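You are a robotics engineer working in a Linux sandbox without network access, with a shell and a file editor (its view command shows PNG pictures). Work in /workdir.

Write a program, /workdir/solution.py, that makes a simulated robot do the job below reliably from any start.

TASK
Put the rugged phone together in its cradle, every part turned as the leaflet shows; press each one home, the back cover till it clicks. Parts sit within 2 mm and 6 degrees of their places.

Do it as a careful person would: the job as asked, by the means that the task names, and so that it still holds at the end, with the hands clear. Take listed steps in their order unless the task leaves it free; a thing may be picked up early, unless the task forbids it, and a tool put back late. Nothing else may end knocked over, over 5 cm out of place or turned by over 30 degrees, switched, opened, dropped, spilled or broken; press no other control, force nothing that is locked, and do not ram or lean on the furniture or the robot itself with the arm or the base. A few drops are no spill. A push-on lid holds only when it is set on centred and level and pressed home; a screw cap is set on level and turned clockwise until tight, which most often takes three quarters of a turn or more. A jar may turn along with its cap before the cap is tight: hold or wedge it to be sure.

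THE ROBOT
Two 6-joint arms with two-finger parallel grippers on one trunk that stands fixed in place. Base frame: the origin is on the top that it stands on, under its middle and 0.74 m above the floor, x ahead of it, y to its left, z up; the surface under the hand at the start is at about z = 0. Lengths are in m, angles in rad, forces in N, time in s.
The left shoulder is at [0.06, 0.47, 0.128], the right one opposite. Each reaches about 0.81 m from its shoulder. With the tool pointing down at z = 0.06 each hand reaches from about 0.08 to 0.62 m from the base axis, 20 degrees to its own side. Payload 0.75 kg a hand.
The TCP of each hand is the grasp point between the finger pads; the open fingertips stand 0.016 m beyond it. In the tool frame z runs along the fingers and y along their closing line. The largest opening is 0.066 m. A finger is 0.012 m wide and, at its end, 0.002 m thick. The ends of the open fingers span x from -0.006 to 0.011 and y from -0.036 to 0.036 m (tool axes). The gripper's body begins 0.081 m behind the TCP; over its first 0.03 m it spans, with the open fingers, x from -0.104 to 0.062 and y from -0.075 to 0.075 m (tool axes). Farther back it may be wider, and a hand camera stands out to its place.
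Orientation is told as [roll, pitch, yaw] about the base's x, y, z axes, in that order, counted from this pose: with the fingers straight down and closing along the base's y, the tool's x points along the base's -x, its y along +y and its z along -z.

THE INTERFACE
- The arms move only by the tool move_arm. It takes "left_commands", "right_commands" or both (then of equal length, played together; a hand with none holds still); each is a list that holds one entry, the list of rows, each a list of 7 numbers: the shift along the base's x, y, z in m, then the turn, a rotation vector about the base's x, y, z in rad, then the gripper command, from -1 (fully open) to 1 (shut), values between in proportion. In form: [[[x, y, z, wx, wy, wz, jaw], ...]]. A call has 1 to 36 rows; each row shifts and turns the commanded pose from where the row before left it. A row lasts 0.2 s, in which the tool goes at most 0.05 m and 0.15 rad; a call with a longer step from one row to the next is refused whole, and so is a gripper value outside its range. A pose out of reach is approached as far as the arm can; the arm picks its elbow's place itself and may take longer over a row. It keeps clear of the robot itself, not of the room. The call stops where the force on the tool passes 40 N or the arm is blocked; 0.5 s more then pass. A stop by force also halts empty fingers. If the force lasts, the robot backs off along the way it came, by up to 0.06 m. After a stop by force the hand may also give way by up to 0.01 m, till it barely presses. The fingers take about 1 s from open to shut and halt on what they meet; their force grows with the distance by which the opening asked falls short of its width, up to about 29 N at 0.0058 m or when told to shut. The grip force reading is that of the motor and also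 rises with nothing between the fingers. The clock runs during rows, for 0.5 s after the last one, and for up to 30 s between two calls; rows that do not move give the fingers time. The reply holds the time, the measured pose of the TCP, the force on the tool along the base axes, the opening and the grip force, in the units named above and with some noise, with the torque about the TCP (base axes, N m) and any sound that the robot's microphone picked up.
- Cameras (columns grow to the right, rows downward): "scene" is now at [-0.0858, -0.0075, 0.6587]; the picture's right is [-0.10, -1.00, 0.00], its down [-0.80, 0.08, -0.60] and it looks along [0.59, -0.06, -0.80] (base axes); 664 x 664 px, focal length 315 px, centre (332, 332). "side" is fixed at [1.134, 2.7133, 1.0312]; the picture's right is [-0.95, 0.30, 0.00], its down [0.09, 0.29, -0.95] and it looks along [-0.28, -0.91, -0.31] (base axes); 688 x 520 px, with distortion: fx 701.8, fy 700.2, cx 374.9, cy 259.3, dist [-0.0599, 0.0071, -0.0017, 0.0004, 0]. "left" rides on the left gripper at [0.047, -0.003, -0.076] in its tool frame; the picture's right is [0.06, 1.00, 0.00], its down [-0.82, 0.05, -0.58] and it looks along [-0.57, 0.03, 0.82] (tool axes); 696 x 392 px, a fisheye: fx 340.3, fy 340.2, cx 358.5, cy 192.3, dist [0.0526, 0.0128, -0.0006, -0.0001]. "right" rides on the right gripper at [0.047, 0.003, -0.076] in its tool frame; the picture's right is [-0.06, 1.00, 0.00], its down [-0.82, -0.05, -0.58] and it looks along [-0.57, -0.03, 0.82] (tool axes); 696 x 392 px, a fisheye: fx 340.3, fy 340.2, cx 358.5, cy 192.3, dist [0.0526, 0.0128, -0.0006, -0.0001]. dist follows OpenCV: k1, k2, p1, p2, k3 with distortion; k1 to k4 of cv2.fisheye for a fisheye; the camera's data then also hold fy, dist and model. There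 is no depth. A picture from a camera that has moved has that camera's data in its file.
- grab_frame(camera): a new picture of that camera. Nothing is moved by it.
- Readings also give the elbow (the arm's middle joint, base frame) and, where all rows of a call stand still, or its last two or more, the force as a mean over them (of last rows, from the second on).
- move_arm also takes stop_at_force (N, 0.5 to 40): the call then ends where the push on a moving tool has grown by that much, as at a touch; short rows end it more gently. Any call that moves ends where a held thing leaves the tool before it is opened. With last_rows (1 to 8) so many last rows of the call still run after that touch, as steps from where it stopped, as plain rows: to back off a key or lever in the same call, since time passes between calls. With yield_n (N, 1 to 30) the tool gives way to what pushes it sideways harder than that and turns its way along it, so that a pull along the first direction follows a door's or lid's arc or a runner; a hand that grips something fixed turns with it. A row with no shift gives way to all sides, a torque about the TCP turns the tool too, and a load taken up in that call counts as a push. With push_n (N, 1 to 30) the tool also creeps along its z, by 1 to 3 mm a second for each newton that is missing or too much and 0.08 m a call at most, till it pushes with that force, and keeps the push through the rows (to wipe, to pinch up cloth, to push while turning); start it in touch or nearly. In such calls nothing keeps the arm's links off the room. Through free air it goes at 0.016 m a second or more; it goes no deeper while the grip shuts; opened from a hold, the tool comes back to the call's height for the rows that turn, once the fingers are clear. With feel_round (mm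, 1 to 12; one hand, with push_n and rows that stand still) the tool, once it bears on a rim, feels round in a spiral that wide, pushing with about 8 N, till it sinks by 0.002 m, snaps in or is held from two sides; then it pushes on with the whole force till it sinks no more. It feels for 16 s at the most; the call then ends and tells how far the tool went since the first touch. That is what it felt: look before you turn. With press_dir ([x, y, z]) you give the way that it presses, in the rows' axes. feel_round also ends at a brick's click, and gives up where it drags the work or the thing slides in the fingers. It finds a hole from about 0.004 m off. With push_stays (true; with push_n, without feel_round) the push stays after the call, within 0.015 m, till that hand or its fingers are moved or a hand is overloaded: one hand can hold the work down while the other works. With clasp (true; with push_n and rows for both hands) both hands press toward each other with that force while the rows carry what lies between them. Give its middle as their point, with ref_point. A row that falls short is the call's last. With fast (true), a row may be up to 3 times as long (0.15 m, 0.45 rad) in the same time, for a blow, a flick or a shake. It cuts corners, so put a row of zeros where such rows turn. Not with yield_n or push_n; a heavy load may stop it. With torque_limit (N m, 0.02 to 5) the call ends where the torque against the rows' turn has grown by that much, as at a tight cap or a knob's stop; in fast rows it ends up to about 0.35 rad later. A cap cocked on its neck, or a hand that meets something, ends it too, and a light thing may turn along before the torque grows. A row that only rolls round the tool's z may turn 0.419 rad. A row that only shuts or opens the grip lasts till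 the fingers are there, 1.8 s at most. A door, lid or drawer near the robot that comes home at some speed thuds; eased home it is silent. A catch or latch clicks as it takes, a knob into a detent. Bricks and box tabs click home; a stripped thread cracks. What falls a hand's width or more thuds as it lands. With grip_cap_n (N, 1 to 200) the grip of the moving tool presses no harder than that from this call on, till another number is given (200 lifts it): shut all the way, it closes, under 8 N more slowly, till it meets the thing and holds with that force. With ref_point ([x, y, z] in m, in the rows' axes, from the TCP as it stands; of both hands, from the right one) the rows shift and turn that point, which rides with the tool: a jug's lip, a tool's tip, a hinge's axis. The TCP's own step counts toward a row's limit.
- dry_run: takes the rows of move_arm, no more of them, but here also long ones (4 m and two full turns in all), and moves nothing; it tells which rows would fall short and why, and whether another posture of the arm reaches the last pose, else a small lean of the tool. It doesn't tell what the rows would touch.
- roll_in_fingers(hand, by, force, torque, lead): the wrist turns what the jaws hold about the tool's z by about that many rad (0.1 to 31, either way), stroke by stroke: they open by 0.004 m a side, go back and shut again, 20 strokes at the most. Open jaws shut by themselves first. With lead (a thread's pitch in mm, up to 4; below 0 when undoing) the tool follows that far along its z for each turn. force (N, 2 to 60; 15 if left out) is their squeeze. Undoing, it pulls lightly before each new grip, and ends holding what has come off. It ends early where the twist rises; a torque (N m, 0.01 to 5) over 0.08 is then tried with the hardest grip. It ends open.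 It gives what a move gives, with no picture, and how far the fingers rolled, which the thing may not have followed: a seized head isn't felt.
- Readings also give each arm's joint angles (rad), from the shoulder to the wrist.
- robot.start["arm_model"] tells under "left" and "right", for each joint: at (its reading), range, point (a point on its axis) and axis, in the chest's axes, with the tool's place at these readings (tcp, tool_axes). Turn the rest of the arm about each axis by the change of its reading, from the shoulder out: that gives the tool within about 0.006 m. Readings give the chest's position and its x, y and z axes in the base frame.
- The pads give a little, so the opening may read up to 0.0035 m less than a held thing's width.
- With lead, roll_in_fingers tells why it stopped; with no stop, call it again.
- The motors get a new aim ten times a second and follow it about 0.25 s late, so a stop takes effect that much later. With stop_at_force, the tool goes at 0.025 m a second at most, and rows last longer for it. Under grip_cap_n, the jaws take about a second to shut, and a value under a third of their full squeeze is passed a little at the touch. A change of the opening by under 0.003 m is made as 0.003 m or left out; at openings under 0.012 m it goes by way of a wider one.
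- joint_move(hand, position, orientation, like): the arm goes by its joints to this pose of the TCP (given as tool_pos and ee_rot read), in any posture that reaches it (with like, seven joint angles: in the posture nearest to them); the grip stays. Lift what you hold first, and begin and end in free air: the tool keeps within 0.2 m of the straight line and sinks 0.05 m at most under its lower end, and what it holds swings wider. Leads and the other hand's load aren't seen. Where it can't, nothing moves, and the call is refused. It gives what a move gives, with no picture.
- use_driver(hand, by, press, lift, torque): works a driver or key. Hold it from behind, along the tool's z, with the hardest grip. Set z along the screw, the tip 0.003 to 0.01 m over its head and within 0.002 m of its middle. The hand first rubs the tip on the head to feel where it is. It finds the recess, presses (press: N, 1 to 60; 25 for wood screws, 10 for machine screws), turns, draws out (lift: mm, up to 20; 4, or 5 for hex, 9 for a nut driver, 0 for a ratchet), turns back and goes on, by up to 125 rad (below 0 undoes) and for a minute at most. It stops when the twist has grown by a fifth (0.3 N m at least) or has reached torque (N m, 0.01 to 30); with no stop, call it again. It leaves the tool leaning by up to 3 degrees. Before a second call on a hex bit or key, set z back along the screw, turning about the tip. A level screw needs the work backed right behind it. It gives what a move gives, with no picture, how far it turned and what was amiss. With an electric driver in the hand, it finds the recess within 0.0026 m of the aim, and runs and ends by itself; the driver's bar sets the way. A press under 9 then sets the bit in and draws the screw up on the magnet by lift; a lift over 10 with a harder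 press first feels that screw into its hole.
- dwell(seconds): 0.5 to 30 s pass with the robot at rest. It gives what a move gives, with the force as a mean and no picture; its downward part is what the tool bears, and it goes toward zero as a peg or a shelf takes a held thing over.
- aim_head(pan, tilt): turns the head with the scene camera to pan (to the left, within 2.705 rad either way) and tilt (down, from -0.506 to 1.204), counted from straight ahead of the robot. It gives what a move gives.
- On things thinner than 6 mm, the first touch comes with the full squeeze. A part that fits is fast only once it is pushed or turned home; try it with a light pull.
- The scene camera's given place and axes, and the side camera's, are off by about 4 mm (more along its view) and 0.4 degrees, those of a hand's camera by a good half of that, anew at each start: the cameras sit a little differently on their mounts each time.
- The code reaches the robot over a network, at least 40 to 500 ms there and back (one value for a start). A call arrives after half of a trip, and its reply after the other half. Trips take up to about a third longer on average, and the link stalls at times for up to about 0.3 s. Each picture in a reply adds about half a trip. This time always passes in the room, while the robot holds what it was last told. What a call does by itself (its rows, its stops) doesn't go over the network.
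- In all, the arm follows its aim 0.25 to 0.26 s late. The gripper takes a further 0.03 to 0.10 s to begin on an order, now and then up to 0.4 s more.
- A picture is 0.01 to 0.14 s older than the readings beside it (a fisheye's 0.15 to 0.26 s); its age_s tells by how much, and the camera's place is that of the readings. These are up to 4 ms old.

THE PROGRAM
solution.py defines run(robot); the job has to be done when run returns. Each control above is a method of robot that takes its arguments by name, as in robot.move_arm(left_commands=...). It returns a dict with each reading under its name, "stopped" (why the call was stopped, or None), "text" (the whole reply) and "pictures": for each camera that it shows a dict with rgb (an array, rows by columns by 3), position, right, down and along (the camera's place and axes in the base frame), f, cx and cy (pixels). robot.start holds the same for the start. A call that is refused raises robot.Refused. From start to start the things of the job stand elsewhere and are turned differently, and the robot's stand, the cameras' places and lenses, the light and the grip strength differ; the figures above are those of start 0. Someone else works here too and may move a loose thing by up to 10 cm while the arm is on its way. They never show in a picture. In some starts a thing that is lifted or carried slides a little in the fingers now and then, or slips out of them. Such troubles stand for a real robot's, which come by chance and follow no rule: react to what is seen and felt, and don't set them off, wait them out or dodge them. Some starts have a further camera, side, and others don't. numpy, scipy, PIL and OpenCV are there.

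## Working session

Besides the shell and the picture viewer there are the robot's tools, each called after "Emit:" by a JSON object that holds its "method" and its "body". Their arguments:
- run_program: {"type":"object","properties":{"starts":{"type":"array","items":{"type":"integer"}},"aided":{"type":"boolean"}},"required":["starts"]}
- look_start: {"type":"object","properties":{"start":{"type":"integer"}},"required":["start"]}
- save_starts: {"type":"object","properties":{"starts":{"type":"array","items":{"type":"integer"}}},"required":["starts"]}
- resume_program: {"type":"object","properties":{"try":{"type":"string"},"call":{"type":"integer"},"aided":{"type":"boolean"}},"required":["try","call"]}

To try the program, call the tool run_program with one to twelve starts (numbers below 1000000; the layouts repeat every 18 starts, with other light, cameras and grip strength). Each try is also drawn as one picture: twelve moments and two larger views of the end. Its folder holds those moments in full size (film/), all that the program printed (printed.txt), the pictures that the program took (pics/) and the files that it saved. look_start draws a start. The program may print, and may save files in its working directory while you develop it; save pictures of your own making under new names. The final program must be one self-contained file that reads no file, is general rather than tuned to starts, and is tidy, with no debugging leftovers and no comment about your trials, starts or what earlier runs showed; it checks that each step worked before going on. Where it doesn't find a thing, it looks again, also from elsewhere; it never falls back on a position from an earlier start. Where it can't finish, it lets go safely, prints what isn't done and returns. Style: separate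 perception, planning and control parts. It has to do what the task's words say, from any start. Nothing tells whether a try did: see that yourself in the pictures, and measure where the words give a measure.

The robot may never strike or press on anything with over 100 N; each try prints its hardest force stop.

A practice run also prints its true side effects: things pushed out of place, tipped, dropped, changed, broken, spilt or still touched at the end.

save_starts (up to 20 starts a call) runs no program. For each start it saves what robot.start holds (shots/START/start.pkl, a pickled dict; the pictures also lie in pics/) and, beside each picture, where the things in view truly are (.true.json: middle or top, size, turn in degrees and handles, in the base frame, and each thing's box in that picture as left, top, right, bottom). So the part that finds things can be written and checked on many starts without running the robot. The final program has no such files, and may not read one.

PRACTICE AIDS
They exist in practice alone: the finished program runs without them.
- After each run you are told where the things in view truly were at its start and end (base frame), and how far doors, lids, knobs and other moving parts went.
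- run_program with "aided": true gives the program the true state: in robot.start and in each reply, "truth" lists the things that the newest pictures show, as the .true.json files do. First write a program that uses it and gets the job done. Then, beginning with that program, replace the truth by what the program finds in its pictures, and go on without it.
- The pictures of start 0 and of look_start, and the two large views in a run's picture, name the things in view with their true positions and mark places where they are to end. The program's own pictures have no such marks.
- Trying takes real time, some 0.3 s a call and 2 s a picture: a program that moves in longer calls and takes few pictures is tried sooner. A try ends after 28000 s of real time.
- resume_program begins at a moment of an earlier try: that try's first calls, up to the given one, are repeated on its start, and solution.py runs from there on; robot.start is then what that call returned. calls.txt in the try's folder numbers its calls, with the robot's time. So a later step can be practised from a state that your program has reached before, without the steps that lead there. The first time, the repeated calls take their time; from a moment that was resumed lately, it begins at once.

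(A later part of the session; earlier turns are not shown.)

```bash
cd /workdir && cat src/e_*.py src/f_*.py src/g_*.py
```

```text
# ======================================================================================
# Perception: the robot's own hands
# ======================================================================================

TIP = make_pose((3.5, 0, 16))
FINGER_OUTLINE = np.array([(-5, 0, 0), (5, 0, 0), (5, 1.7, 0), (14, 21.5, -45), (14.5, 150, -46),
                           (-200, 150, -60), (-200, 8, -80), (-30, 7, -70)])
FINGER_EDGES = (((4.95, -0.07, 0), (-9.9, 0, 0), (0, -1, 0)),
                ((4.95, 1.68, 0), (4.8, 10.46, -24), (1, 0, 0)),
                ((-4.95, -0.07, 0), (-8.66, 2.4, -24), (-1, 0, 0)))


def camera_pose(picture):
    return make_pose(1000 * np.array(picture["position"]),
                     orthonormal([picture[axis] for axis in ("right", "down", "along")]))


def finger_edges(opening):
    """The dark fingers' silhouette, in the frame of the point between their tips."""
    pieces = []
    for mirror in np.array([(1, 1, 1), (1, -1, 1)]):
        for start, way, outwards in FINGER_EDGES:
            start = np.add(start, (0, opening / 2, 0))
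            pieces.append(Edges.along(start * mirror, (start + way) * mirror, outwards * mirror, (1, 1, 1), margin=2.0))
    return Edges.join(pieces)


def fit_mount(shots, nominal):
    """The camera's pose from the fingertips, by pictures of the fingers at several openings."""
    views = [(View(picture, nominal), finger_edges(opening)) for picture, opening in shots]
    return fit_edges(lambda pose: [(view.at(pose), edges) for view, edges in views],
                     nominal, spread(3.0, 0.3), (24, 16, 10, 6, 3, 2), moves_camera=True)


class HandModel(Linkage):
    """Where the fingertips truly are in the world at given joint readings, learnt from sightings.

    It holds an offset and a first harmonic for each joint, and a step each for the base and the tool.
    """
    SIGMA = np.r_[[0.05] * 6, [0.005] * 12, 8, 8, 2, 0.005, 0.005, 0.03, 1, 1, 1, 0.005, 0.005, 0.005]

    def __init__(self, chain, base, mount):
        self.chain, self.base, self.mount = chain, base, mount
        self.values, self.covariance = np.zeros(30), np.diag(self.SIGMA ** 2)
        self.sightings = []

    def harmonics(self, joints):
        bend = joints - self.chain.rest
        return np.array([np.ones(6), np.sin(bend), np.cos(bend) - 1])

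    def forward(self, joints):
        tool, axes, points = self.chain.forward(joints + (self.values[:18].reshape(3, 6) * self.harmonics(joints)).sum(0))
        base = nudged(self.base, self.values[18:24])
        return base @ tool @ nudged(TIP, self.values[24:]), axes @ base[:3, :3].T, apply(base, points)

    def linearised(self, joints):
        """The camera's pose, how it changes with the values, and the scatter that no model takes away."""
        tips, axes, points = self.forward(joints)
        camera = tips @ self.mount
        by_joint = twists(axes, points, camera[:3, 3])
        slopes = [by_joint * factor for factor in self.harmonics(joints)]
        for turn, origin in ((np.eye(3), self.base[:3, 3] + self.values[18:21]), (tips[:3, :3], tips[:3, 3])):
            slopes += [np.r_[turn, np.zeros((3, 3))], twists(turn.T, origin, camera[:3, 3])]
        return camera, np.hstack(slopes), by_joint @ by_joint.T * 0.0007 ** 2 + spread(0.1, 0.02)

    def camera(self, joints):
        """The camera's pose and the covariance of that."""
        camera, slopes, scatter = self.linearised(joints)
        return camera, slopes @ self.covariance @ slopes.T + scatter

    def learn(self, joints, fit):
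        """Adds a fit of the camera's pose and solves for all values anew."""
        self.sightings.append((joints, fit))
        for _ in range(3):
            information, pull = np.diag(self.SIGMA ** -2.0), -self.values / self.SIGMA ** 2
            for joints, fit in self.sightings:
                camera, slopes, scatter = self.linearised(joints)
                gain = slopes.T @ np.linalg.inv(np.eye(6) + fit.information @ scatter)
                information += gain @ fit.information @ slopes
                pull += gain @ (fit.information @ step_between(camera, fit.pose) + fit.pull)
            self.covariance = np.linalg.inv(information)
            self.values = self.values + self.covariance @ pull


def hand_view(picture, pose, mount, opening):
    """A hand camera's view with the fingers masked out."""
    view = View(picture, pose)
    for side in (1, -1):
        view.hide(apply(pose @ inverse(mount), (FINGER_OUTLINE + (0, opening / 2, 0)) * (1, side, 1)))
    return view


def fit_camera(view, covariance, solids=(), untouched=True):
    """Places a view by the cradle's bars and, while it lies untouched between them, the phone's frame."""
    def scene(pose):
        eye = pose[:3, 3]
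        edges = Edges.join([bar_edges(eye), frame_edges(eye)]) if untouched else bar_edges(eye)
        return [(view.at(pose), edges.in_sight(eye, solids))]

    doubt = np.sqrt(np.trace(covariance[:3, :3])) * view.focal[0] / np.linalg.norm(view.position)
    reaches = [reach for reach in (12, 8, 6) if reach < 3 * doubt] + [4, 2.5, 2]
    return fit_edges(scene, view.pose, 2 * covariance, reaches, moves_camera=True)


def first_camera_fit(view, covariance):
    """Places a view that may be far off: finds the cradle in it, then fits its edges."""
    _, cradle = search(view, CRADLE, (0, 0), (110, 110), 0.0, np.radians(np.arange(-12, 13, 2)))
    return fit_camera(view if cradle is None else view.at(inverse(cradle) @ view.pose), covariance)


def fit_phone(view, pose, seated, solids):
    """Fits the phone, which can slide a little in its cradle."""
    def scene(pose):
        edges = phone_edges(apply(inverse(pose), view.position), seated).placed(pose)
        return [(view, edges.in_sight(view.position, solids))]

    return fit_edges(scene, pose, spread((0.8, 0.8, 0.25), (0.08, 0.08, 0.5)), (6, 4, 2.5, 2))


def pad_agreement(view):
    """How much of the gold pads' outline lies where it is expected."""
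    edges = pad_edges()
    edges = edges[view.shows(view.project(edges.points))]
    targets, _, found = trace(view, edges, 3)
    return np.sum(found & (np.linalg.norm(targets - view.project(edges.points), axis=1) < 1.0)) / (len(found) + 1)


def outline(part, pose, margin=0.0):
    half = part.size[:2] / 2 + margin
    return apply(pose, [(x * half[0], y * half[1], part.body.top) for x, y in ((1, 1), (-1, 1), (-1, -1), (1, -1))])


def best_match(views, part):
    """The place in all the views that is most like the part: the likeness and the pose."""
    foot = MAT_TOP if part is COVER else RISER_TOP
    best = (0.0, None)
    for view in views:
        centre = view.position + view.pose[:3, 2] * (1, 1, 0) * 0.75 * view.position[2]
        likeness, pose = search(view, part, centre, view.position[2] * np.array([1.3, 0.85]), foot, fineness=0.6)
        if likeness > 0.4:
            best = max(best, search(view, part, pose[:3, 3], (8, 8), foot), key=lambda match: match[0])
    return best


def find_parts(views, parts, taken=()):
    """The poses of those parts that the views show. The surest match goes first and claims its place."""
    views = [view.at(view.pose) for view in views]
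    for view in views:
        view.clear = view.clear.copy()
        for part, pose in taken:
            view.hide(outline(part, pose))
    matches, found = {part: best_match(views, part) for part in parts}, {}
    while matches:
        part = max(matches, key=lambda candidate: matches[candidate][0])
        likeness, pose = matches.pop(part)
        if likeness < 0.45:
            break
        found[part] = pose
        for view in views:
            view.hide(outline(part, pose))
        for other, (_, rival) in matches.items():
            if rival is not None and np.all(abs(apply(inverse(pose), rival[:3, 3])[:2]) < part.size[:2] / 2 + 3):
                matches[other] = best_match(views, other)
    return found


def fit_part(views, part, pose, covariance, solids=(), reaches=(6, 4, 2.5, 2)):
    """Fits a part's edges in some views."""
    def scene(pose):
        return [(view, part_edges(part, apply(inverse(pose), view.position)).placed(pose).in_sight(view.position, solids))
                for view in views]

    return fit_edges(scene, pose, covariance, reaches)


# ======================================================================================
# Planning
# ======================================================================================


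def downward(x, y, z, yaw=0.0, tilt=0.0):
    """Fingertips pointing down. At yaw 0 they close along x, with the camera on the robot's side."""
    axes = np.array([(0, -1, 0), (-1, 0, 0), (0, 0, -1)], float).T
    return make_pose((x, y, z), rotation((0, 0, yaw)) @ axes @ rotation((0, tilt, 0)))


def upright(tips, position):
    """Fingertips pointing down at a position, closing the same way as the given ones."""
    return downward(*position, np.arctan2(-tips[1, 1], -tips[0, 1]))


def posture(model, pose):
    """The joint angles for a pose of the fingertips, and how awkward they are; infinite if out of reach."""
    joints = model.solve(pose, model.chain.rest)
    joints[5] = wrapped(joints[5])
    tips, _, points = model.forward(joints)
    shoulder, elbow, wrist = points[[1, 2, 4]]
    stretch = np.linalg.norm(wrist - shoulder) / (np.linalg.norm(elbow - shoulder) + np.linalg.norm(wrist - elbow))
    margin = np.min(np.abs(joints[:, None] - model.chain.limits))
    inside = np.all((model.chain.limits[:, 0] < joints) & (joints < model.chain.limits[:, 1]))
    if not inside or margin < 0.15 or stretch > 0.985 or np.linalg.norm(step_between(tips, pose)) > 0.5:
        return joints, np.inf
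    return joints, (max(0.0, stretch - 0.92) / 0.02) ** 2 + (joints[5] / 2) ** 2


def holds(part):
    """Ways to hold a part, as poses of the fingertips in its frame, each with a cost."""
    for yaw in np.pi * (np.array([0, 1]) + part.grip_axis / 2):
        for tilt in (0, 4, -4, 8, -8, 13, -13, 19, -19, 26, -26):
            height = part.grip_height + 5 * abs(np.sin(np.radians(tilt)))
            yield downward(0, 0, height, yaw, np.radians(tilt)), (tilt / 5) ** 2


def seat_for(part, pose):
    """The part's pose in the phone that takes the least turn from where it lies."""
    return level_pose(*part.seat, yaw_of(pose) - wrapped(yaw_of(pose), 2 * np.pi / max(1, part.symmetry)))


def plan_grasp(arms, part, pose):
    """The arm and the hold with which a part is best taken from a pose to its seat."""
    seat, best = seat_for(part, pose), (np.inf, None, None)
    for hold, cost in sorted(holds(part), key=lambda option: option[1]):
        for arm in arms:
            if cost < best[0]:
                total = cost + sum(posture(arm.model, shifted(place @ hold, z=20))[1] for place in (pose, seat))
                best = min(best, (total, arm, hold), key=lambda option: option[0])
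    return best[1:]
```

```bash
cd /workdir && cat src/h_*.py
```

```text
# ======================================================================================
# Control
# ======================================================================================

FULL_OPENING = 66.0
TOUCH = 5.5


class Setback(Exception):
    """A step that did not work out and may be tried again."""


class Play:
    """Each joint sticks within a band around its aim. This tracks the band and the aim's place in it."""
    WIDTH = np.array([4.0, 13.0, 7.0, 3.0, 1.5, 5.0]) / 1000
    JITTER = np.array([0.8, 1.2, 1.5, 1.0, 3.0, 1.5]) / 1000

    def __init__(self):
        self.slack, self.width = np.zeros(6), self.WIDTH.copy()
        self.covariance = np.array([np.diag([width, 0.3 * width]) ** 2 for width in self.WIDTH])

    def doubt(self):
        self.covariance[:, 0, 0], self.covariance[:, 0, 1], self.covariance[:, 1, 0] = (3 * self.WIDTH) ** 2, 0.0, 0.0

    def forget(self):
        self.slack[:] = 0.0
        self.doubt()

    def update(self, aimed, moved, last_run):
        """last_run is how far each joint was meant to go since it last turned back."""
        self.slack += aimed - moved
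        self.covariance[:, 0, 0] += (0.05 * np.abs(moved).max()) ** 2 + 0.0004 ** 2
        self.covariance[:, 1, 1] += (0.01 * self.WIDTH) ** 2
        for joint in range(6):
            side = np.sign(last_run[joint])
            if not (abs(last_run[joint]) > 0.01 or side * moved[joint] > 0.001):
                side = np.sign(self.slack[joint])
                if abs(self.slack[joint]) < self.width[joint]:
                    continue
            row, covariance = np.array([1.0, -side]), self.covariance[joint]
            gain = covariance @ row / (row @ covariance @ row + self.JITTER[joint] ** 2)
            change = gain * (side * self.width[joint] - self.slack[joint])
            self.slack[joint] += change[0]
            self.width[joint] += change[1]
            covariance -= np.outer(gain, row @ covariance)
        self.width = np.clip(self.width, 0.4 * self.WIDTH, 2.0 * self.WIDTH)
        self.slack = np.clip(self.slack, -self.width, self.width)


class Arm:
    """One arm, steered by the pose of the point between its fingertips."""
    STIFFNESS = np.array([52.0, 330.0, 175.0, 50.0, 90.0, 50.0]) * 1000

    def __init__(self, robot, name, base):
        self.robot, self.name, self.side = robot, name, -1 if name == "left" else 1
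        self.chain = Chain(robot.start["arm_model"][name], np.array(robot.start["chest position"]))
        self.base, self.play, self.jaw, self.snaps = base, Play(), -1.0, 0
        self.read(robot.start)
        tips = self.chain.forward(self.joints)[0] @ TIP
        self.model = HandModel(self.chain, base, inverse(tips) @ camera_pose(robot.start["pictures"][name]))

    def read(self, reply):
        own = {key[len(self.name) + 1:]: value for key, value in reply.items() if key.startswith(self.name)}
        axes = Rotation.from_euler("xyz", own["ee_rot"]).as_matrix() * (-1, 1, -1)
        self.joints = self.chain.solve(make_pose(1000 * np.array(own["tool_pos"]), axes),
                                       np.array(own["joint angles"])[Chain.JOINTS])
        self.opening = 1000 * own["grip_width"]
        self.force = self.base[:3, :3] @ own.get("mean force", own["force"])
        self.reply = reply  # dev

    @property
    def tips(self):
        return self.model.forward(self.joints)[0]

    def miss(self, target):
        return step_between(self.tips, target)

    def send(self, steps, **options):
        """Plays steps, given in the base's axes, and counts the snaps that are heard meanwhile."""
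        rows = [[*(float(v) for v in np.r_[step[:3] / 1000, step[3:]]), self.jaw] for step in steps]
        try:
            reply = self.robot.move_arm(**{self.name + "_commands": [rows]}, **options)
        except self.robot.Refused as refusal:
            raise Setback(f"a move of the {self.name} arm was refused: {refusal}") from refusal
        self.read(reply)
        heard = str(reply.get("heard"))
        self.snaps += heard.count("snap") + heard.count("click")
        if reply["stopped"]:
            self.play.forget()
            raise Setback(f"the {self.name} arm was stopped: {reply['stopped']}")

    def aim(self, joints, slack):
        """What the motors have to aim at for the joints to stand there against their weight."""
        points = self.chain.forward(joints)[2]
        reach = np.linalg.norm((points[4] - points[1])[:2])
        return joints + slack + np.array([0, 13 - 0.06 * reach, -15, 0, 0, 0]) / 1000

    def steer(self, aims, rest):
        poses = [self.chain.forward(aim)[0] for aim in aims]
        self.send([step_between(*pair) for pair in zip(poses, poses[1:])] + [np.zeros(6)] * rest)

    def follow(self, targets, rest):
        """Goes through joint targets, a row each, taking up the play wherever a joint turns back."""
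        start, place, slack = self.joints, self.joints, self.play.slack
        aims, last_run = [self.aim(place, slack)], np.zeros(6)
        for target in targets:
            way = np.where(abs(target - place) > 0.002, target - place, 0.0)
            last_run = np.where(way * last_run < 0, way, last_run + way)
            place, slack = place + way, np.where(way != 0, np.sign(way) * self.play.width, slack)
            aims.append(self.aim(place, slack))
        self.steer(aims, rest)
        self.play.update(place + slack - start - self.play.slack, self.joints - start, last_run)

    def line(self, step, pace):
        """Joint targets along a straight step, easing in and out, up to so many millimetres apart."""
        start, targets = self.tips, [self.joints]
        count = int(1.5 * max(np.linalg.norm(step[:3]), 250 * np.linalg.norm(step[3:])) / pace) + 2
        for phase in np.arange(1, count + 1) / count:
            targets.append(self.model.solve(nudged(start, step * phase ** 2 * (3 - 2 * phase)), targets[-1]))
        return targets[1:]

    def move(self, target, pace=25.0, rest=1):
        """Goes straight to a pose, turning the long way round where the wrist would meet its limit."""
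        step = self.miss(target)
        targets = self.line(step, pace)
        if abs(targets[-1][5]) > np.pi:
            step[3:] -= 2 * np.pi * unit(step[3:])
            targets = self.line(step, pace)
        for batch in np.array_split(targets, len(targets) // 32 + 1):
            self.follow(batch, rest)

    def rise(self, height, rest=1):
        if height > self.tips[2, 3]:
            self.move(shifted(self.tips, z=height - self.tips[2, 3]), 6.0, rest)

    def slopes(self):
        """The level directions out from the shoulder and round it, and the joints' rates for those and up."""
        tips, axes, points = self.model.forward(self.joints)
        outwards = unit((points[4] - points[1]) * (1, 1, 0))
        ways = np.array([outwards, np.cross(UP, outwards), UP])
        return ways, np.linalg.solve(twists(axes, points, tips[:3, 3]), np.r_[ways.T, np.zeros((3, 3))]).T

    def cone(self):
        """The least and most way outwards per way down at which neither shoulder nor elbow turns back."""
        outwards, _, up = self.slopes()[1]
        bounds = up[1:3] / outwards[1:3]
        return max([-0.6, *bounds[bounds < 0]]), min([0.6, *bounds[bounds > 0]])

    def slant(self):
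        """The level part, per way down, of the descent that leaves most room to steer."""
        return self.slopes()[0][0, :2] * np.mean(self.cone())

    def over(self, target, height):
        """The pose at a height from which that descent leads to the target."""
        return shifted(target, *(-height * self.slant()), height)

    def hover(self, target, height, turn=0.012):
        """Comes to stand over a pose, with the joints already bearing the way they go down to it."""
        for _ in range(4):
            miss = self.miss(self.over(target, height + 8))
            if np.linalg.norm(miss[:2]) < 2.0 and -6 < miss[2] < 3 and np.linalg.norm(miss[3:]) < turn:
                break
            self.move(self.over(target, height + 8), pace=10)
            note("hover", self.miss(self.over(target, height + 8)) * DEG)  # dev
        ways, miss = self.slopes()[0], self.miss(self.over(target, height))
        outwards = ways[0] @ miss[:3]
        slant = np.mean(self.cone()) + np.array([-0.3, 0.3]) * np.ptp(self.cone())
        miss[:3] += ways[0] * (np.clip(outwards, *sorted(-miss[2] * slant)) - outwards)
        self.follow(self.line(miss, 8.0), rest=2)
        TRACE.clear(); TRACE.append(self.miss(target))  # dev

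    def shift(self, sideways, down):
        """A small step without turning, which the arm makes most evenly. It takes up the waist's play."""
        start, (ways, rates) = self.joints, self.slopes()
        way = np.array([np.clip(ways[0, :2] @ sideways, *sorted(down * np.array(self.cone()))), ways[1, :2] @ sideways, -down])
        wanted = way @ rates
        if abs(wanted[0]) > 0.0003:
            way[1] += 0.7 * (np.sign(wanted[0]) * self.play.width[0] - self.play.slack[0]) / rates[1, 0]
        turn = self.chain.forward(start)[0][:3, :3] @ self.tips[:3, :3].T
        self.send([np.r_[turn @ (way @ ways), 0, 0, 0] / 2] * 2)
        self.play.update(way @ rates, self.joints - start, wanted)

    def glide(self, target, within=0.3):
        """Sinks to a pose in ever shorter steps, steering sideways on the way, unless it meets something."""
        for _ in range(20):
            miss = self.miss(target)[:3]
            if miss[2] > -within or self.force[2] > TOUCH:
                break
            down, slant = min(4.0, 0.25 - 0.4 * miss[2]), self.slant()
            astray = miss[:2] + slant * miss[2]
            self.shift(slant * down + astray * np.clip(abs(astray), 0.5, 0.9), down)
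            TRACE.append(self.miss(target))  # dev
        return self.miss(target)

    def rest(self):
        """Puts the aims of shoulder and elbow in the middle of their play, so that the hand cannot slump."""
        slack = self.play.slack.copy()
        self.play.slack[1:3] = 0.0
        self.steer(self.aim(self.joints, np.linspace(slack, self.play.slack, 3)), rest=0)

    def bear(self, force):
        """Winds the joints up or down so that the hand, resting on something, presses straight down."""
        tips, axes, points = self.model.forward(self.joints)
        outwards = self.slopes()[0][0]
        excess = UP * (self.force[2] - force) + 0.7 * outwards * (outwards @ self.force)
        change = excess @ twists(axes, points, tips[:3, 3])[:3] / self.STIFFNESS
        wound = -self.force[2] * twists(axes, points, tips[:3, 3])[2] / self.STIFFNESS
        self.steer(self.aim(self.joints, self.play.slack) + np.linspace(wound, wound + change, 4), rest=3)

    def feel_for_pocket(self):
        self.send([np.zeros(6)] * 2, push_n=5, feel_round=2.5)
        self.send([np.zeros(6)] * 3)
        self.play.doubt()

    def set_opening(self, opening):
        """The fingers go to this opening with the next move."""
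        self.jaw = float(np.clip(1 - 2 * opening / FULL_OPENING, -1, 1))

    def open_to(self, opening):
        self.set_opening(opening)
        self.send([np.zeros(6)] * 3)

    def picture(self):
        return self.robot.grab_frame(camera=self.name)["pictures"][self.name]

    def look(self):
        """A new view from the hand, and the covariance of its pose."""
        pose, covariance = self.model.camera(self.joints)
        return hand_view(self.picture(), pose, self.model.mount, self.opening), covariance
```

```bash
cd /workdir && cat src/j_*.py dev/hook.py dev/x5.py dev/lib.py
```

```text
# ======================================================================================
# The job
# ======================================================================================

CARRY = 36.0
CALIBRATION_POSES = ((0, 0, 55, 0), (70, 20, 55, 0), (40, 0, 60, 1.4), (70, -10, 60, -1.4))
SURVEY_POSES = ((170, -60, 170), (260, 0, 170), (200, 100, 170), (70, 80, 160))


@dataclass
class Grip:
    """A part in a hand: its pose from the fingertips, and the pose in the phone that it is to get."""
    arm: Arm
    part: Part
    held: np.ndarray
    seat: np.ndarray


class Job:
    def __init__(self, robot):
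        self.robot = robot
        picture = robot.start["pictures"]["scene"]
        _, cradle = search(View(picture, camera_pose(picture)), CRADLE, (300, 0), (400, 600), 0.0)
        base = inverse(level_pose(*cradle[:3, 3], wrapped(yaw_of(cradle) + np.pi / 2, np.pi) - np.pi / 2))
        self.arms = [Arm(robot, name, base) for name in ("left", "right")]
        self.frame, self.places, self.seated = np.eye(4), {}, {}
        self.grip = None

    def solids(self):
        return ([(pose, part.size) for part, pose in self.places.items()]
                + [(self.frame @ pose, part.size) for part, pose in self.seated.items()])

    def park(self, arm):
        arm.move(downward(arm.side * 330, 0, 180))

    def calibrate(self, arm):
        arm.move(downward(0, -15, 130))
        shots = []
        for opening in (16, 40, FULL_OPENING):
            arm.open_to(opening)
            shots.append((arm.picture(), arm.opening))
        arm.model.mount = fit_mount(shots, arm.model.mount).pose
        pose, covariance = arm.model.camera(arm.joints)
        arm.model.learn(arm.joints, first_camera_fit(hand_view(shots[-1][0], pose, arm.model.mount, arm.opening), covariance))
        for x, y, z, yaw in CALIBRATION_POSES:
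            arm.move(downward(arm.side * x, y, z, arm.side * yaw), rest=2)
            self.look(arm)

    def look(self, arm, solids=()):
        """A view from the hand. Whatever it shows of the cradle goes into the arm's calibration."""
        view, covariance = arm.look()
        fit = fit_camera(view, covariance, [*self.solids(), *solids], untouched=not self.places)
        if fit.seen > 15 and fit.agreement > 0.6:
            arm.model.learn(arm.joints, fit)
        note("look", arm.name, "seen %.0f %.2f" % (fit.seen, fit.agreement), step_between(view.pose, fit.pose) * DEG)
        return view.at(arm.model.camera(arm.joints)[0])

    def survey(self, arm):
        views = []
        for x, y, z in SURVEY_POSES:
            arm.move(downward(arm.side * x, y, z), rest=2)
            views.append(self.look(arm))
        return views

    def prepare(self):
        for arm in self.arms:
            self.park(arm)
        views = []
        for arm in self.arms:
            self.calibrate(arm)
            views += self.survey(arm)
            self.park(arm)
        self.places = find_parts(views, PARTS)

    def locate(self, arm, part, views, pose, doubt):
        """Takes one more view of a part from near by and fits its pose."""
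        views.append(self.look(arm))
        if len(views) == 1:
            likeness, pose = search(views[0], part, pose[:3, 3], (20, 20), pose[2, 3],
                                    yaw_of(pose) + np.radians(np.arange(-12, 13, 3)) * bool(part.symmetry))
            note("likeness", likeness)  # dev
            if likeness < 0.45:
                raise Setback(f"the {part.name} is not where it was")
        fit = fit_part(views, part, pose, spread((doubt, doubt, 0.3), (0.1, 0.1, 2 * doubt if part.symmetry else 0.01)))
        note("located", fit.seen, fit.agreement, fit.pose[:3, 3], np.degrees(yaw_of(fit.pose)), true_pose(self, part, fit.pose))  # dev
        if fit.agreement < 0.6:
            overlay(views[-1], part, fit.pose)  # dev
            raise Setback(f"the {part.name} does not show clearly")
        self.places[part] = fit.pose
        return fit.pose

    def take_turn(self, arm):
        for other in self.arms:
            if other is not arm and other.tips[2, 3] < 150:
                other.rise(60)
                self.park(other)

    def pick(self, part):
        pose = self.places[part]
        arm, hold = plan_grasp(self.arms, part, pose)
        note("pick", part.name, arm.name, hold[:3, 2], hold[:3, 0])  # dev
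        self.take_turn(arm)
        arm.set_opening(part.grip_width + 14)
        arm.move(arm.over(pose @ hold, 40), rest=2)
        views = []
        pose = self.locate(arm, part, views, pose, 2.0)
        clear = part.size[2] - part.grip_height + 3
        for attempt in range(6):
            arm.hover(pose @ hold, 16)
            arm.glide(arm.over(pose @ hold, clear), 1.5)
            views = views[:1]
            pose = self.locate(arm, part, views, pose, 1.0)
            note("gate", arm.miss(arm.over(pose @ hold, clear)) * DEG)  # dev
            if np.linalg.norm(arm.miss(arm.over(pose @ hold, clear))[:2]) < 2.5:
                arm.glide(pose @ hold, 0.4); keep_trace(arm)
                note("glide", arm.miss(pose @ hold) * DEG, arm.force)  # dev
                arm.rest()
                note("rested", arm.miss(pose @ hold) * DEG, arm.force)  # dev
                miss = arm.miss(pose @ hold)
                if np.linalg.norm(miss[:2]) < 1.8 and abs(miss[2]) < 0.7:
                    break
            arm.rise((pose @ hold)[2, 3] + 24)
        else:
            raise Setback(f"the fingers did not get to the {part.name}")
        arm.open_to(0)
        note("grip", arm.opening, part.grip_width, arm.miss(pose @ hold) * DEG, arm.force)  # dev
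        if not -3.0 < arm.opening - part.grip_width < 0.5:
            raise Setback(f"the fingers did not close on the {part.name}")
        del self.places[part]
        held = inverse(arm.tips) @ pose
        held[1, 3] = inverse(hold)[1, 3]
        if part is not COVER:
            held[:3, :3] = hold[:3, :3].T
        self.grip = Grip(arm, part, held, seat_for(part, pose))
        arm.rise(arm.tips[2, 3] + CARRY - pose[2, 3], rest=2)
        self.check_hold()

    def check_hold(self):
        """A view past the held part, and that part's pose in the fingers."""
        arm, part, held = self.grip.arm, self.grip.part, self.grip.held
        view = self.look(arm, [(arm.tips @ held, part.size)])
        fit = fit_part([view.at(arm.model.mount)], part, held, spread((1.0, 0.3, 0.05), (0.3, 1.5, 0.5 if part.symmetry else 0.01)))
        note("hold", fit.seen, fit.agreement, fit.pose[:3, 3], step_between(held, fit.pose) * DEG, arm.opening)  # dev
        overlay(view.at(arm.model.mount), part, fit.pose)  # dev
        return view, fit.pose

    def track_phone(self, view, solids):
        fit = fit_phone(view, self.frame, self.seated, solids)
        note("phone", fit.seen, fit.agreement, step_between(np.eye(4), fit.pose) * DEG)  # dev
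        if fit.agreement < 0.5:
            return self.frame
        self.frame = level_pose(*fit.pose[:2, 3], 0.0, yaw_of(fit.pose))
        return fit.pose

    def sink(self, arm, target):
        """Lowers the hand until it bears lightly on something; tells how high over the target that is."""
        top, sent = arm.tips[2, 3], 0.0
        while sent - (top - arm.tips[2, 3]) < 2.0 and arm.force[2] < TOUCH and sent < 8:
            arm.shift(0.5 * arm.miss(target)[:2], 0.9)
            sent += 0.9
        note("sunk", arm.miss(target) * DEG, arm.force, arm.snaps)  # dev
        return -arm.miss(target)[2]

    def push(self, arm, part):
        """Presses ever harder, until the part snaps in or has had all the force it needs."""
        snaps = arm.snaps
        for force in (6, 12, 17, 22, 26) + (29, 32, 34) * (part is COVER):
            arm.bear(force)
            note("lean", force, arm.tips[:3, 3], arm.force, extra(arm.reply))  # dev
            if arm.snaps > snaps or force > 20 and not part.snaps:
                break
        arm.bear(5.0)

    def insert(self):
        """Brings the held part into its pocket; tells whether it has snapped in."""
        arm, part, seat, held = self.grip.arm, self.grip.part, self.grip.seat, self.grip.held
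        arm.move(arm.over(self.frame @ seat @ inverse(held), CARRY - seat[2, 3]))
        snaps, touches = arm.snaps, 0
        for attempt in range(10):
            arm.hover(self.frame @ seat @ inverse(held), 15, 0.4 / np.linalg.norm(part.size[:2] / 2) + 0.002)
            view, held = self.check_hold()
            target = self.track_phone(view, [(arm.tips @ held, part.size)]) @ seat @ inverse(held)
            arm.glide(shifted(target, z=3.3)); keep_trace(arm)
            miss = step_between(arm.tips @ held, target @ held)
            note("glide", miss * DEG, arm.force)  # dev
            if np.linalg.norm(miss[:2]) < 0.6 + 0.1 * attempt and miss[2] > -4.0:
                height = self.sink(arm, target)
                note("DEPTH", part.name, held[2, 3], height, arm.miss(target)[:2], arm.force[2])  # dev
                if arm.snaps == snaps and (height > 1.8 or touches):
                    arm.feel_for_pocket()
                    note("felt", arm.miss(target) * DEG, arm.force)  # dev
                    arm.bear(3.0)
                    height = -arm.miss(target)[2]
                    note("FELT", part.name, held[2, 3], height, arm.miss(target)[:2], arm.force)  # dev
                if part.snaps and arm.snaps == snaps:
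                    self.push(arm, part)
                    note("HELDPRESS", part.name, arm.snaps - snaps, arm.miss(target) * DEG, arm.force)  # dev
                touches += 1
                if arm.snaps > snaps or height < 1.5 + 0.3 * touches and (touches > 1 or not part.snaps):
                    return arm.snaps > snaps
                arm.bear(2.0)
            arm.rise(target[2, 3] + 23)
        raise Setback(f"the {part.name} did not go into its pocket")

    def release(self):
        arm, part = self.grip.arm, self.grip.part
        arm.bear(2.0)
        before = arm.tips  # dev
        arm.open_to(part.grip_width + (20 if part is COVER else 5.5))
        note("released", arm.opening, arm.miss(before) * DEG, arm.force, extra(arm.reply))  # dev
        self.grip = None
        arm.rise(arm.tips[2, 3] + 16)
        note("risen", arm.miss(before) * DEG)  # dev

    def inspect(self, arm, part, seat):
        arm.set_opening(FULL_OPENING)
        arm.move(upright(arm.tips, apply(self.frame @ seat, (0, 0, part.size[2] + 20))), pace=8, rest=4)
        view = self.look(arm, [(self.frame @ seat, part.size)])
        pose = self.track_phone(view, [(self.frame @ seat, part.size)]) @ seat
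        others = [(self.frame @ pose, other.size) for other, pose in self.seated.items() if other is not MAIN_BOARD]
        fit = fit_part([view], part, pose, spread((1.0, 1.0, 1.0), (3, 3, 3)), others)
        note("SEATED", part.name, fit.seen, fit.agreement, step_between(pose, fit.pose) * DEG, true_pose(self, part, seat))  # dev
        overlay(view, part, fit.pose)  # dev

    def press(self, arm, part, seat):
        spot = upright(arm.tips, apply(self.frame @ seat, (0, 0, part.size[2])))
        arm.set_opening(0)
        for attempt in range(5):
            arm.hover(spot, 12, 0.03)
            miss = arm.glide(shifted(spot, z=2.5), 0.5); keep_trace(arm)
            note("glide", miss * DEG, arm.opening)  # dev
            if np.linalg.norm(miss[:2]) < 1.5:
                break
            arm.rise(spot[2, 3] + 20)
        snaps = arm.snaps
        self.push(arm, part)
        note("PRESSED", part.name, arm.snaps - snaps, arm.miss(spot) * DEG, arm.force)  # dev
        arm.bear(2.0)
        arm.rise(spot[2, 3] + 12)

    def install(self, part):
        self.pick(part)
        checkpoint(self)  # dev
        arm, seat = self.grip.arm, self.grip.seat
        snapped = self.insert()
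        self.release()
        self.inspect(arm, part, seat)
        if not snapped:
            self.press(arm, part, seat)
            self.inspect(arm, part, seat)
        self.seated[part] = seat
        checkpoint(self)  # dev




# ---- dev hook
import pickle as _pickle, time as _time, traceback as _tb
np.set_printoptions(suppress=True, linewidth=200, precision=2)
DEG = np.array([1, 1, 1, 57.3, 57.3, 57.3])
class Spy:
    def __init__(s, r): s.r, s.start, s.Refused, s.log, s.n, s.truth = r, r.start, r.Refused, [], 0, r.start.get('truth')
    def __getattr__(s, name):
        if name.startswith('__') or 'r' not in s.__dict__: raise AttributeError(name)
        def call(**k):
            rep = getattr(s.r, name)(**k); s.n += 1
            if rep.get('truth'): s.truth = rep['truth']
            s.log.append((name, k, rep)); return rep
        return call
    def __getstate__(s): return {}
    def save(s): _pickle.dump(s.log, open('log.pkl', 'wb'))
LOG = open('notes.txt', 'a'); SPY = []
def note(*a):
    print(SPY[0].n if SPY else '', *[round(float(v), 2) if isinstance(v, (float, np.floating)) else v for v in a], file=LOG, flush=True)
def extra(rep):
    return [l for l in rep['text'].split('\n') if not l.startswith(('left_', 'right_', 'time', 'chest', 'head ', 'left joints', 'right joints'))] or ''
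_N = {'phone main board': 'main board', 'rugged battery': 'battery'}
def true_pose(job, part, ref=None):
    T = {_N.get(t['name'], t['name']): t for t in (job.robot.truth or [])}
    if part.name not in T: return None
    t = T[part.name]; o = job.robot.origin
    P = level_pose(-(t['centre'][1] - o[1]) * 1000, (t['centre'][0] - o[0]) * 1000, t['foot_top_z'][0] * 1000, np.radians(t['yaw'] + 90))
    return (P if ref is None else (step_between(ref, P) * DEG)[[0, 1, 2, 5]], 'tilt', t['tilt'])
def overlay(view, part, pose):
    e = part_edges(part, apply(inverse(pose), view.position)).placed(pose); p = view.project(e.points); ok = view.shows(p)
    c = view.project(apply(pose, (0, 0, 4))); r = int(max(60, abs(p - c).max() * 1.3)); k = 180 / r
    im = cv2.warpAffine(view.image.astype(np.uint8), np.array([[-k, 0, 180 + k * c[0]], [0, -k, 180 + k * c[1]]]), (360, 360), flags=cv2.INTER_CUBIC)
    for q, o in zip(180 - k * (p - c), ok): cv2.circle(im, tuple(np.round(q * 8).astype(int).tolist()), 6, (0, 255, 0) if o else (255, 0, 0), -1, cv2.LINE_AA, 3)
    n = SPY[0].n if SPY else 0; cv2.putText(im, str(n), (3, 14), 0, .5, (255, 255, 0)); cv2.imwrite('ov%04d.png' % n, im[..., ::-1])
def begin(robot):
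    robot = Spy(robot); SPY.append(robot)
    robot.origin = ([t['centre'] for t in robot.truth or [] if t['name'] == 'phone frame'] or [None])[0]
    return robot
def _register():
    import sys, types
    m = sys.modules['sol'] = types.ModuleType('sol')
    for k, v in list(globals().items()):
        if isinstance(v, type) and v.__module__ in (__name__, 'sol'): v.__module__ = 'sol'; setattr(m, k, v)
def checkpoint(job, extra=None):
    _register(); _pickle.dump((job, job.robot.n, job.robot.origin, extra), open('cp%d.pkl' % job.robot.n, 'wb')); note('CHECKPOINT')
def restore(robot, path):
    _register(); job, n, origin, ex = _pickle.load(open(path, 'rb')); job.robot = robot; robot.n = n; robot.origin = origin
    for a in job.arms: a.robot = robot
    return job, ex
TRACE = []; TRACES = []
def keep_trace(arm):
    ways = arm.slopes()[0]; TRACES.append((SPY[0].n, arm.name, arm.cone(), np.array([np.r_[ways @ m[:3], m[3:]] for m in TRACE]))); _pickle.dump(TRACES, open('traces.pkl', 'wb'))
def run(robot):
    robot = begin(robot)
    try:
        job = Job(robot); job.prepare(); checkpoint(job)
        note('missing', [p.name for p in PARTS if p not in job.places])
        for part in PARTS[:14]:
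            try:
                job.install(part)
            except Exception:
                print(part.name, _tb.format_exc()[-300:]); note('EXC', _tb.format_exc()); break
    except Exception: print(_tb.format_exc())
    robot.save()
import glob,pickle,json,sys,time
for f in sorted(glob.glob('/workdir/src/[a-y]_*.py')): exec(compile(open(f).read(),f,'exec'))
from PIL import Image,ImageDraw
np.set_printoptions(suppress=True,linewidth=200,precision=2)
NAMES={'phone main board':'main board','rugged battery':'battery'}
def truth_of(things):
    T={NAMES.get(t['name'],t['name']):t for t in things}; o=T['phone frame']['centre']
    return {n:level_pose(-(t['centre'][1]-o[1])*1000,(t['centre'][0]-o[0])*1000,t['foot_top_z'][0]*1000,np.radians(t['yaw']+90)) for n,t in T.items()}
def truth(k): return truth_of(json.load(open('/workdir/shots/%d/pics/000_scene.true.json'%k))['things'])
BY={p.name:p for p in PARTS}
import types
def load_cp(path):
    m=sys.modules['sol']=types.ModuleType('sol'); m.__dict__.update(globals())
    m.Spy=type('Spy',(),{})
    return pickle.load(open(path,'rb'))
def views_of(run,cp,calls=None,first=0):
    """hand views of a logged run, placed with the checkpoint's calibration"""
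    job=load_cp(run+'/'+cp)[0]; L=pickle.load(open(run+'/log.pkl','rb')); A={a.name:a for a in job.arms}; out={}
    for n,(name,kw,rep) in enumerate(L,first+1):
        if name=='move_arm':
            for a in A.values(): a.read(rep)
        elif name=='grab_frame' and kw['camera'] in A and (calls is None or n in calls):
            a=A[kw['camera']]; pose,cov=a.model.camera(a.joints)
            out[n]=(hand_view(rep['pictures'][a.name],pose,a.model.mount,a.opening),cov,a.tips,a.opening)
    return job,out
```

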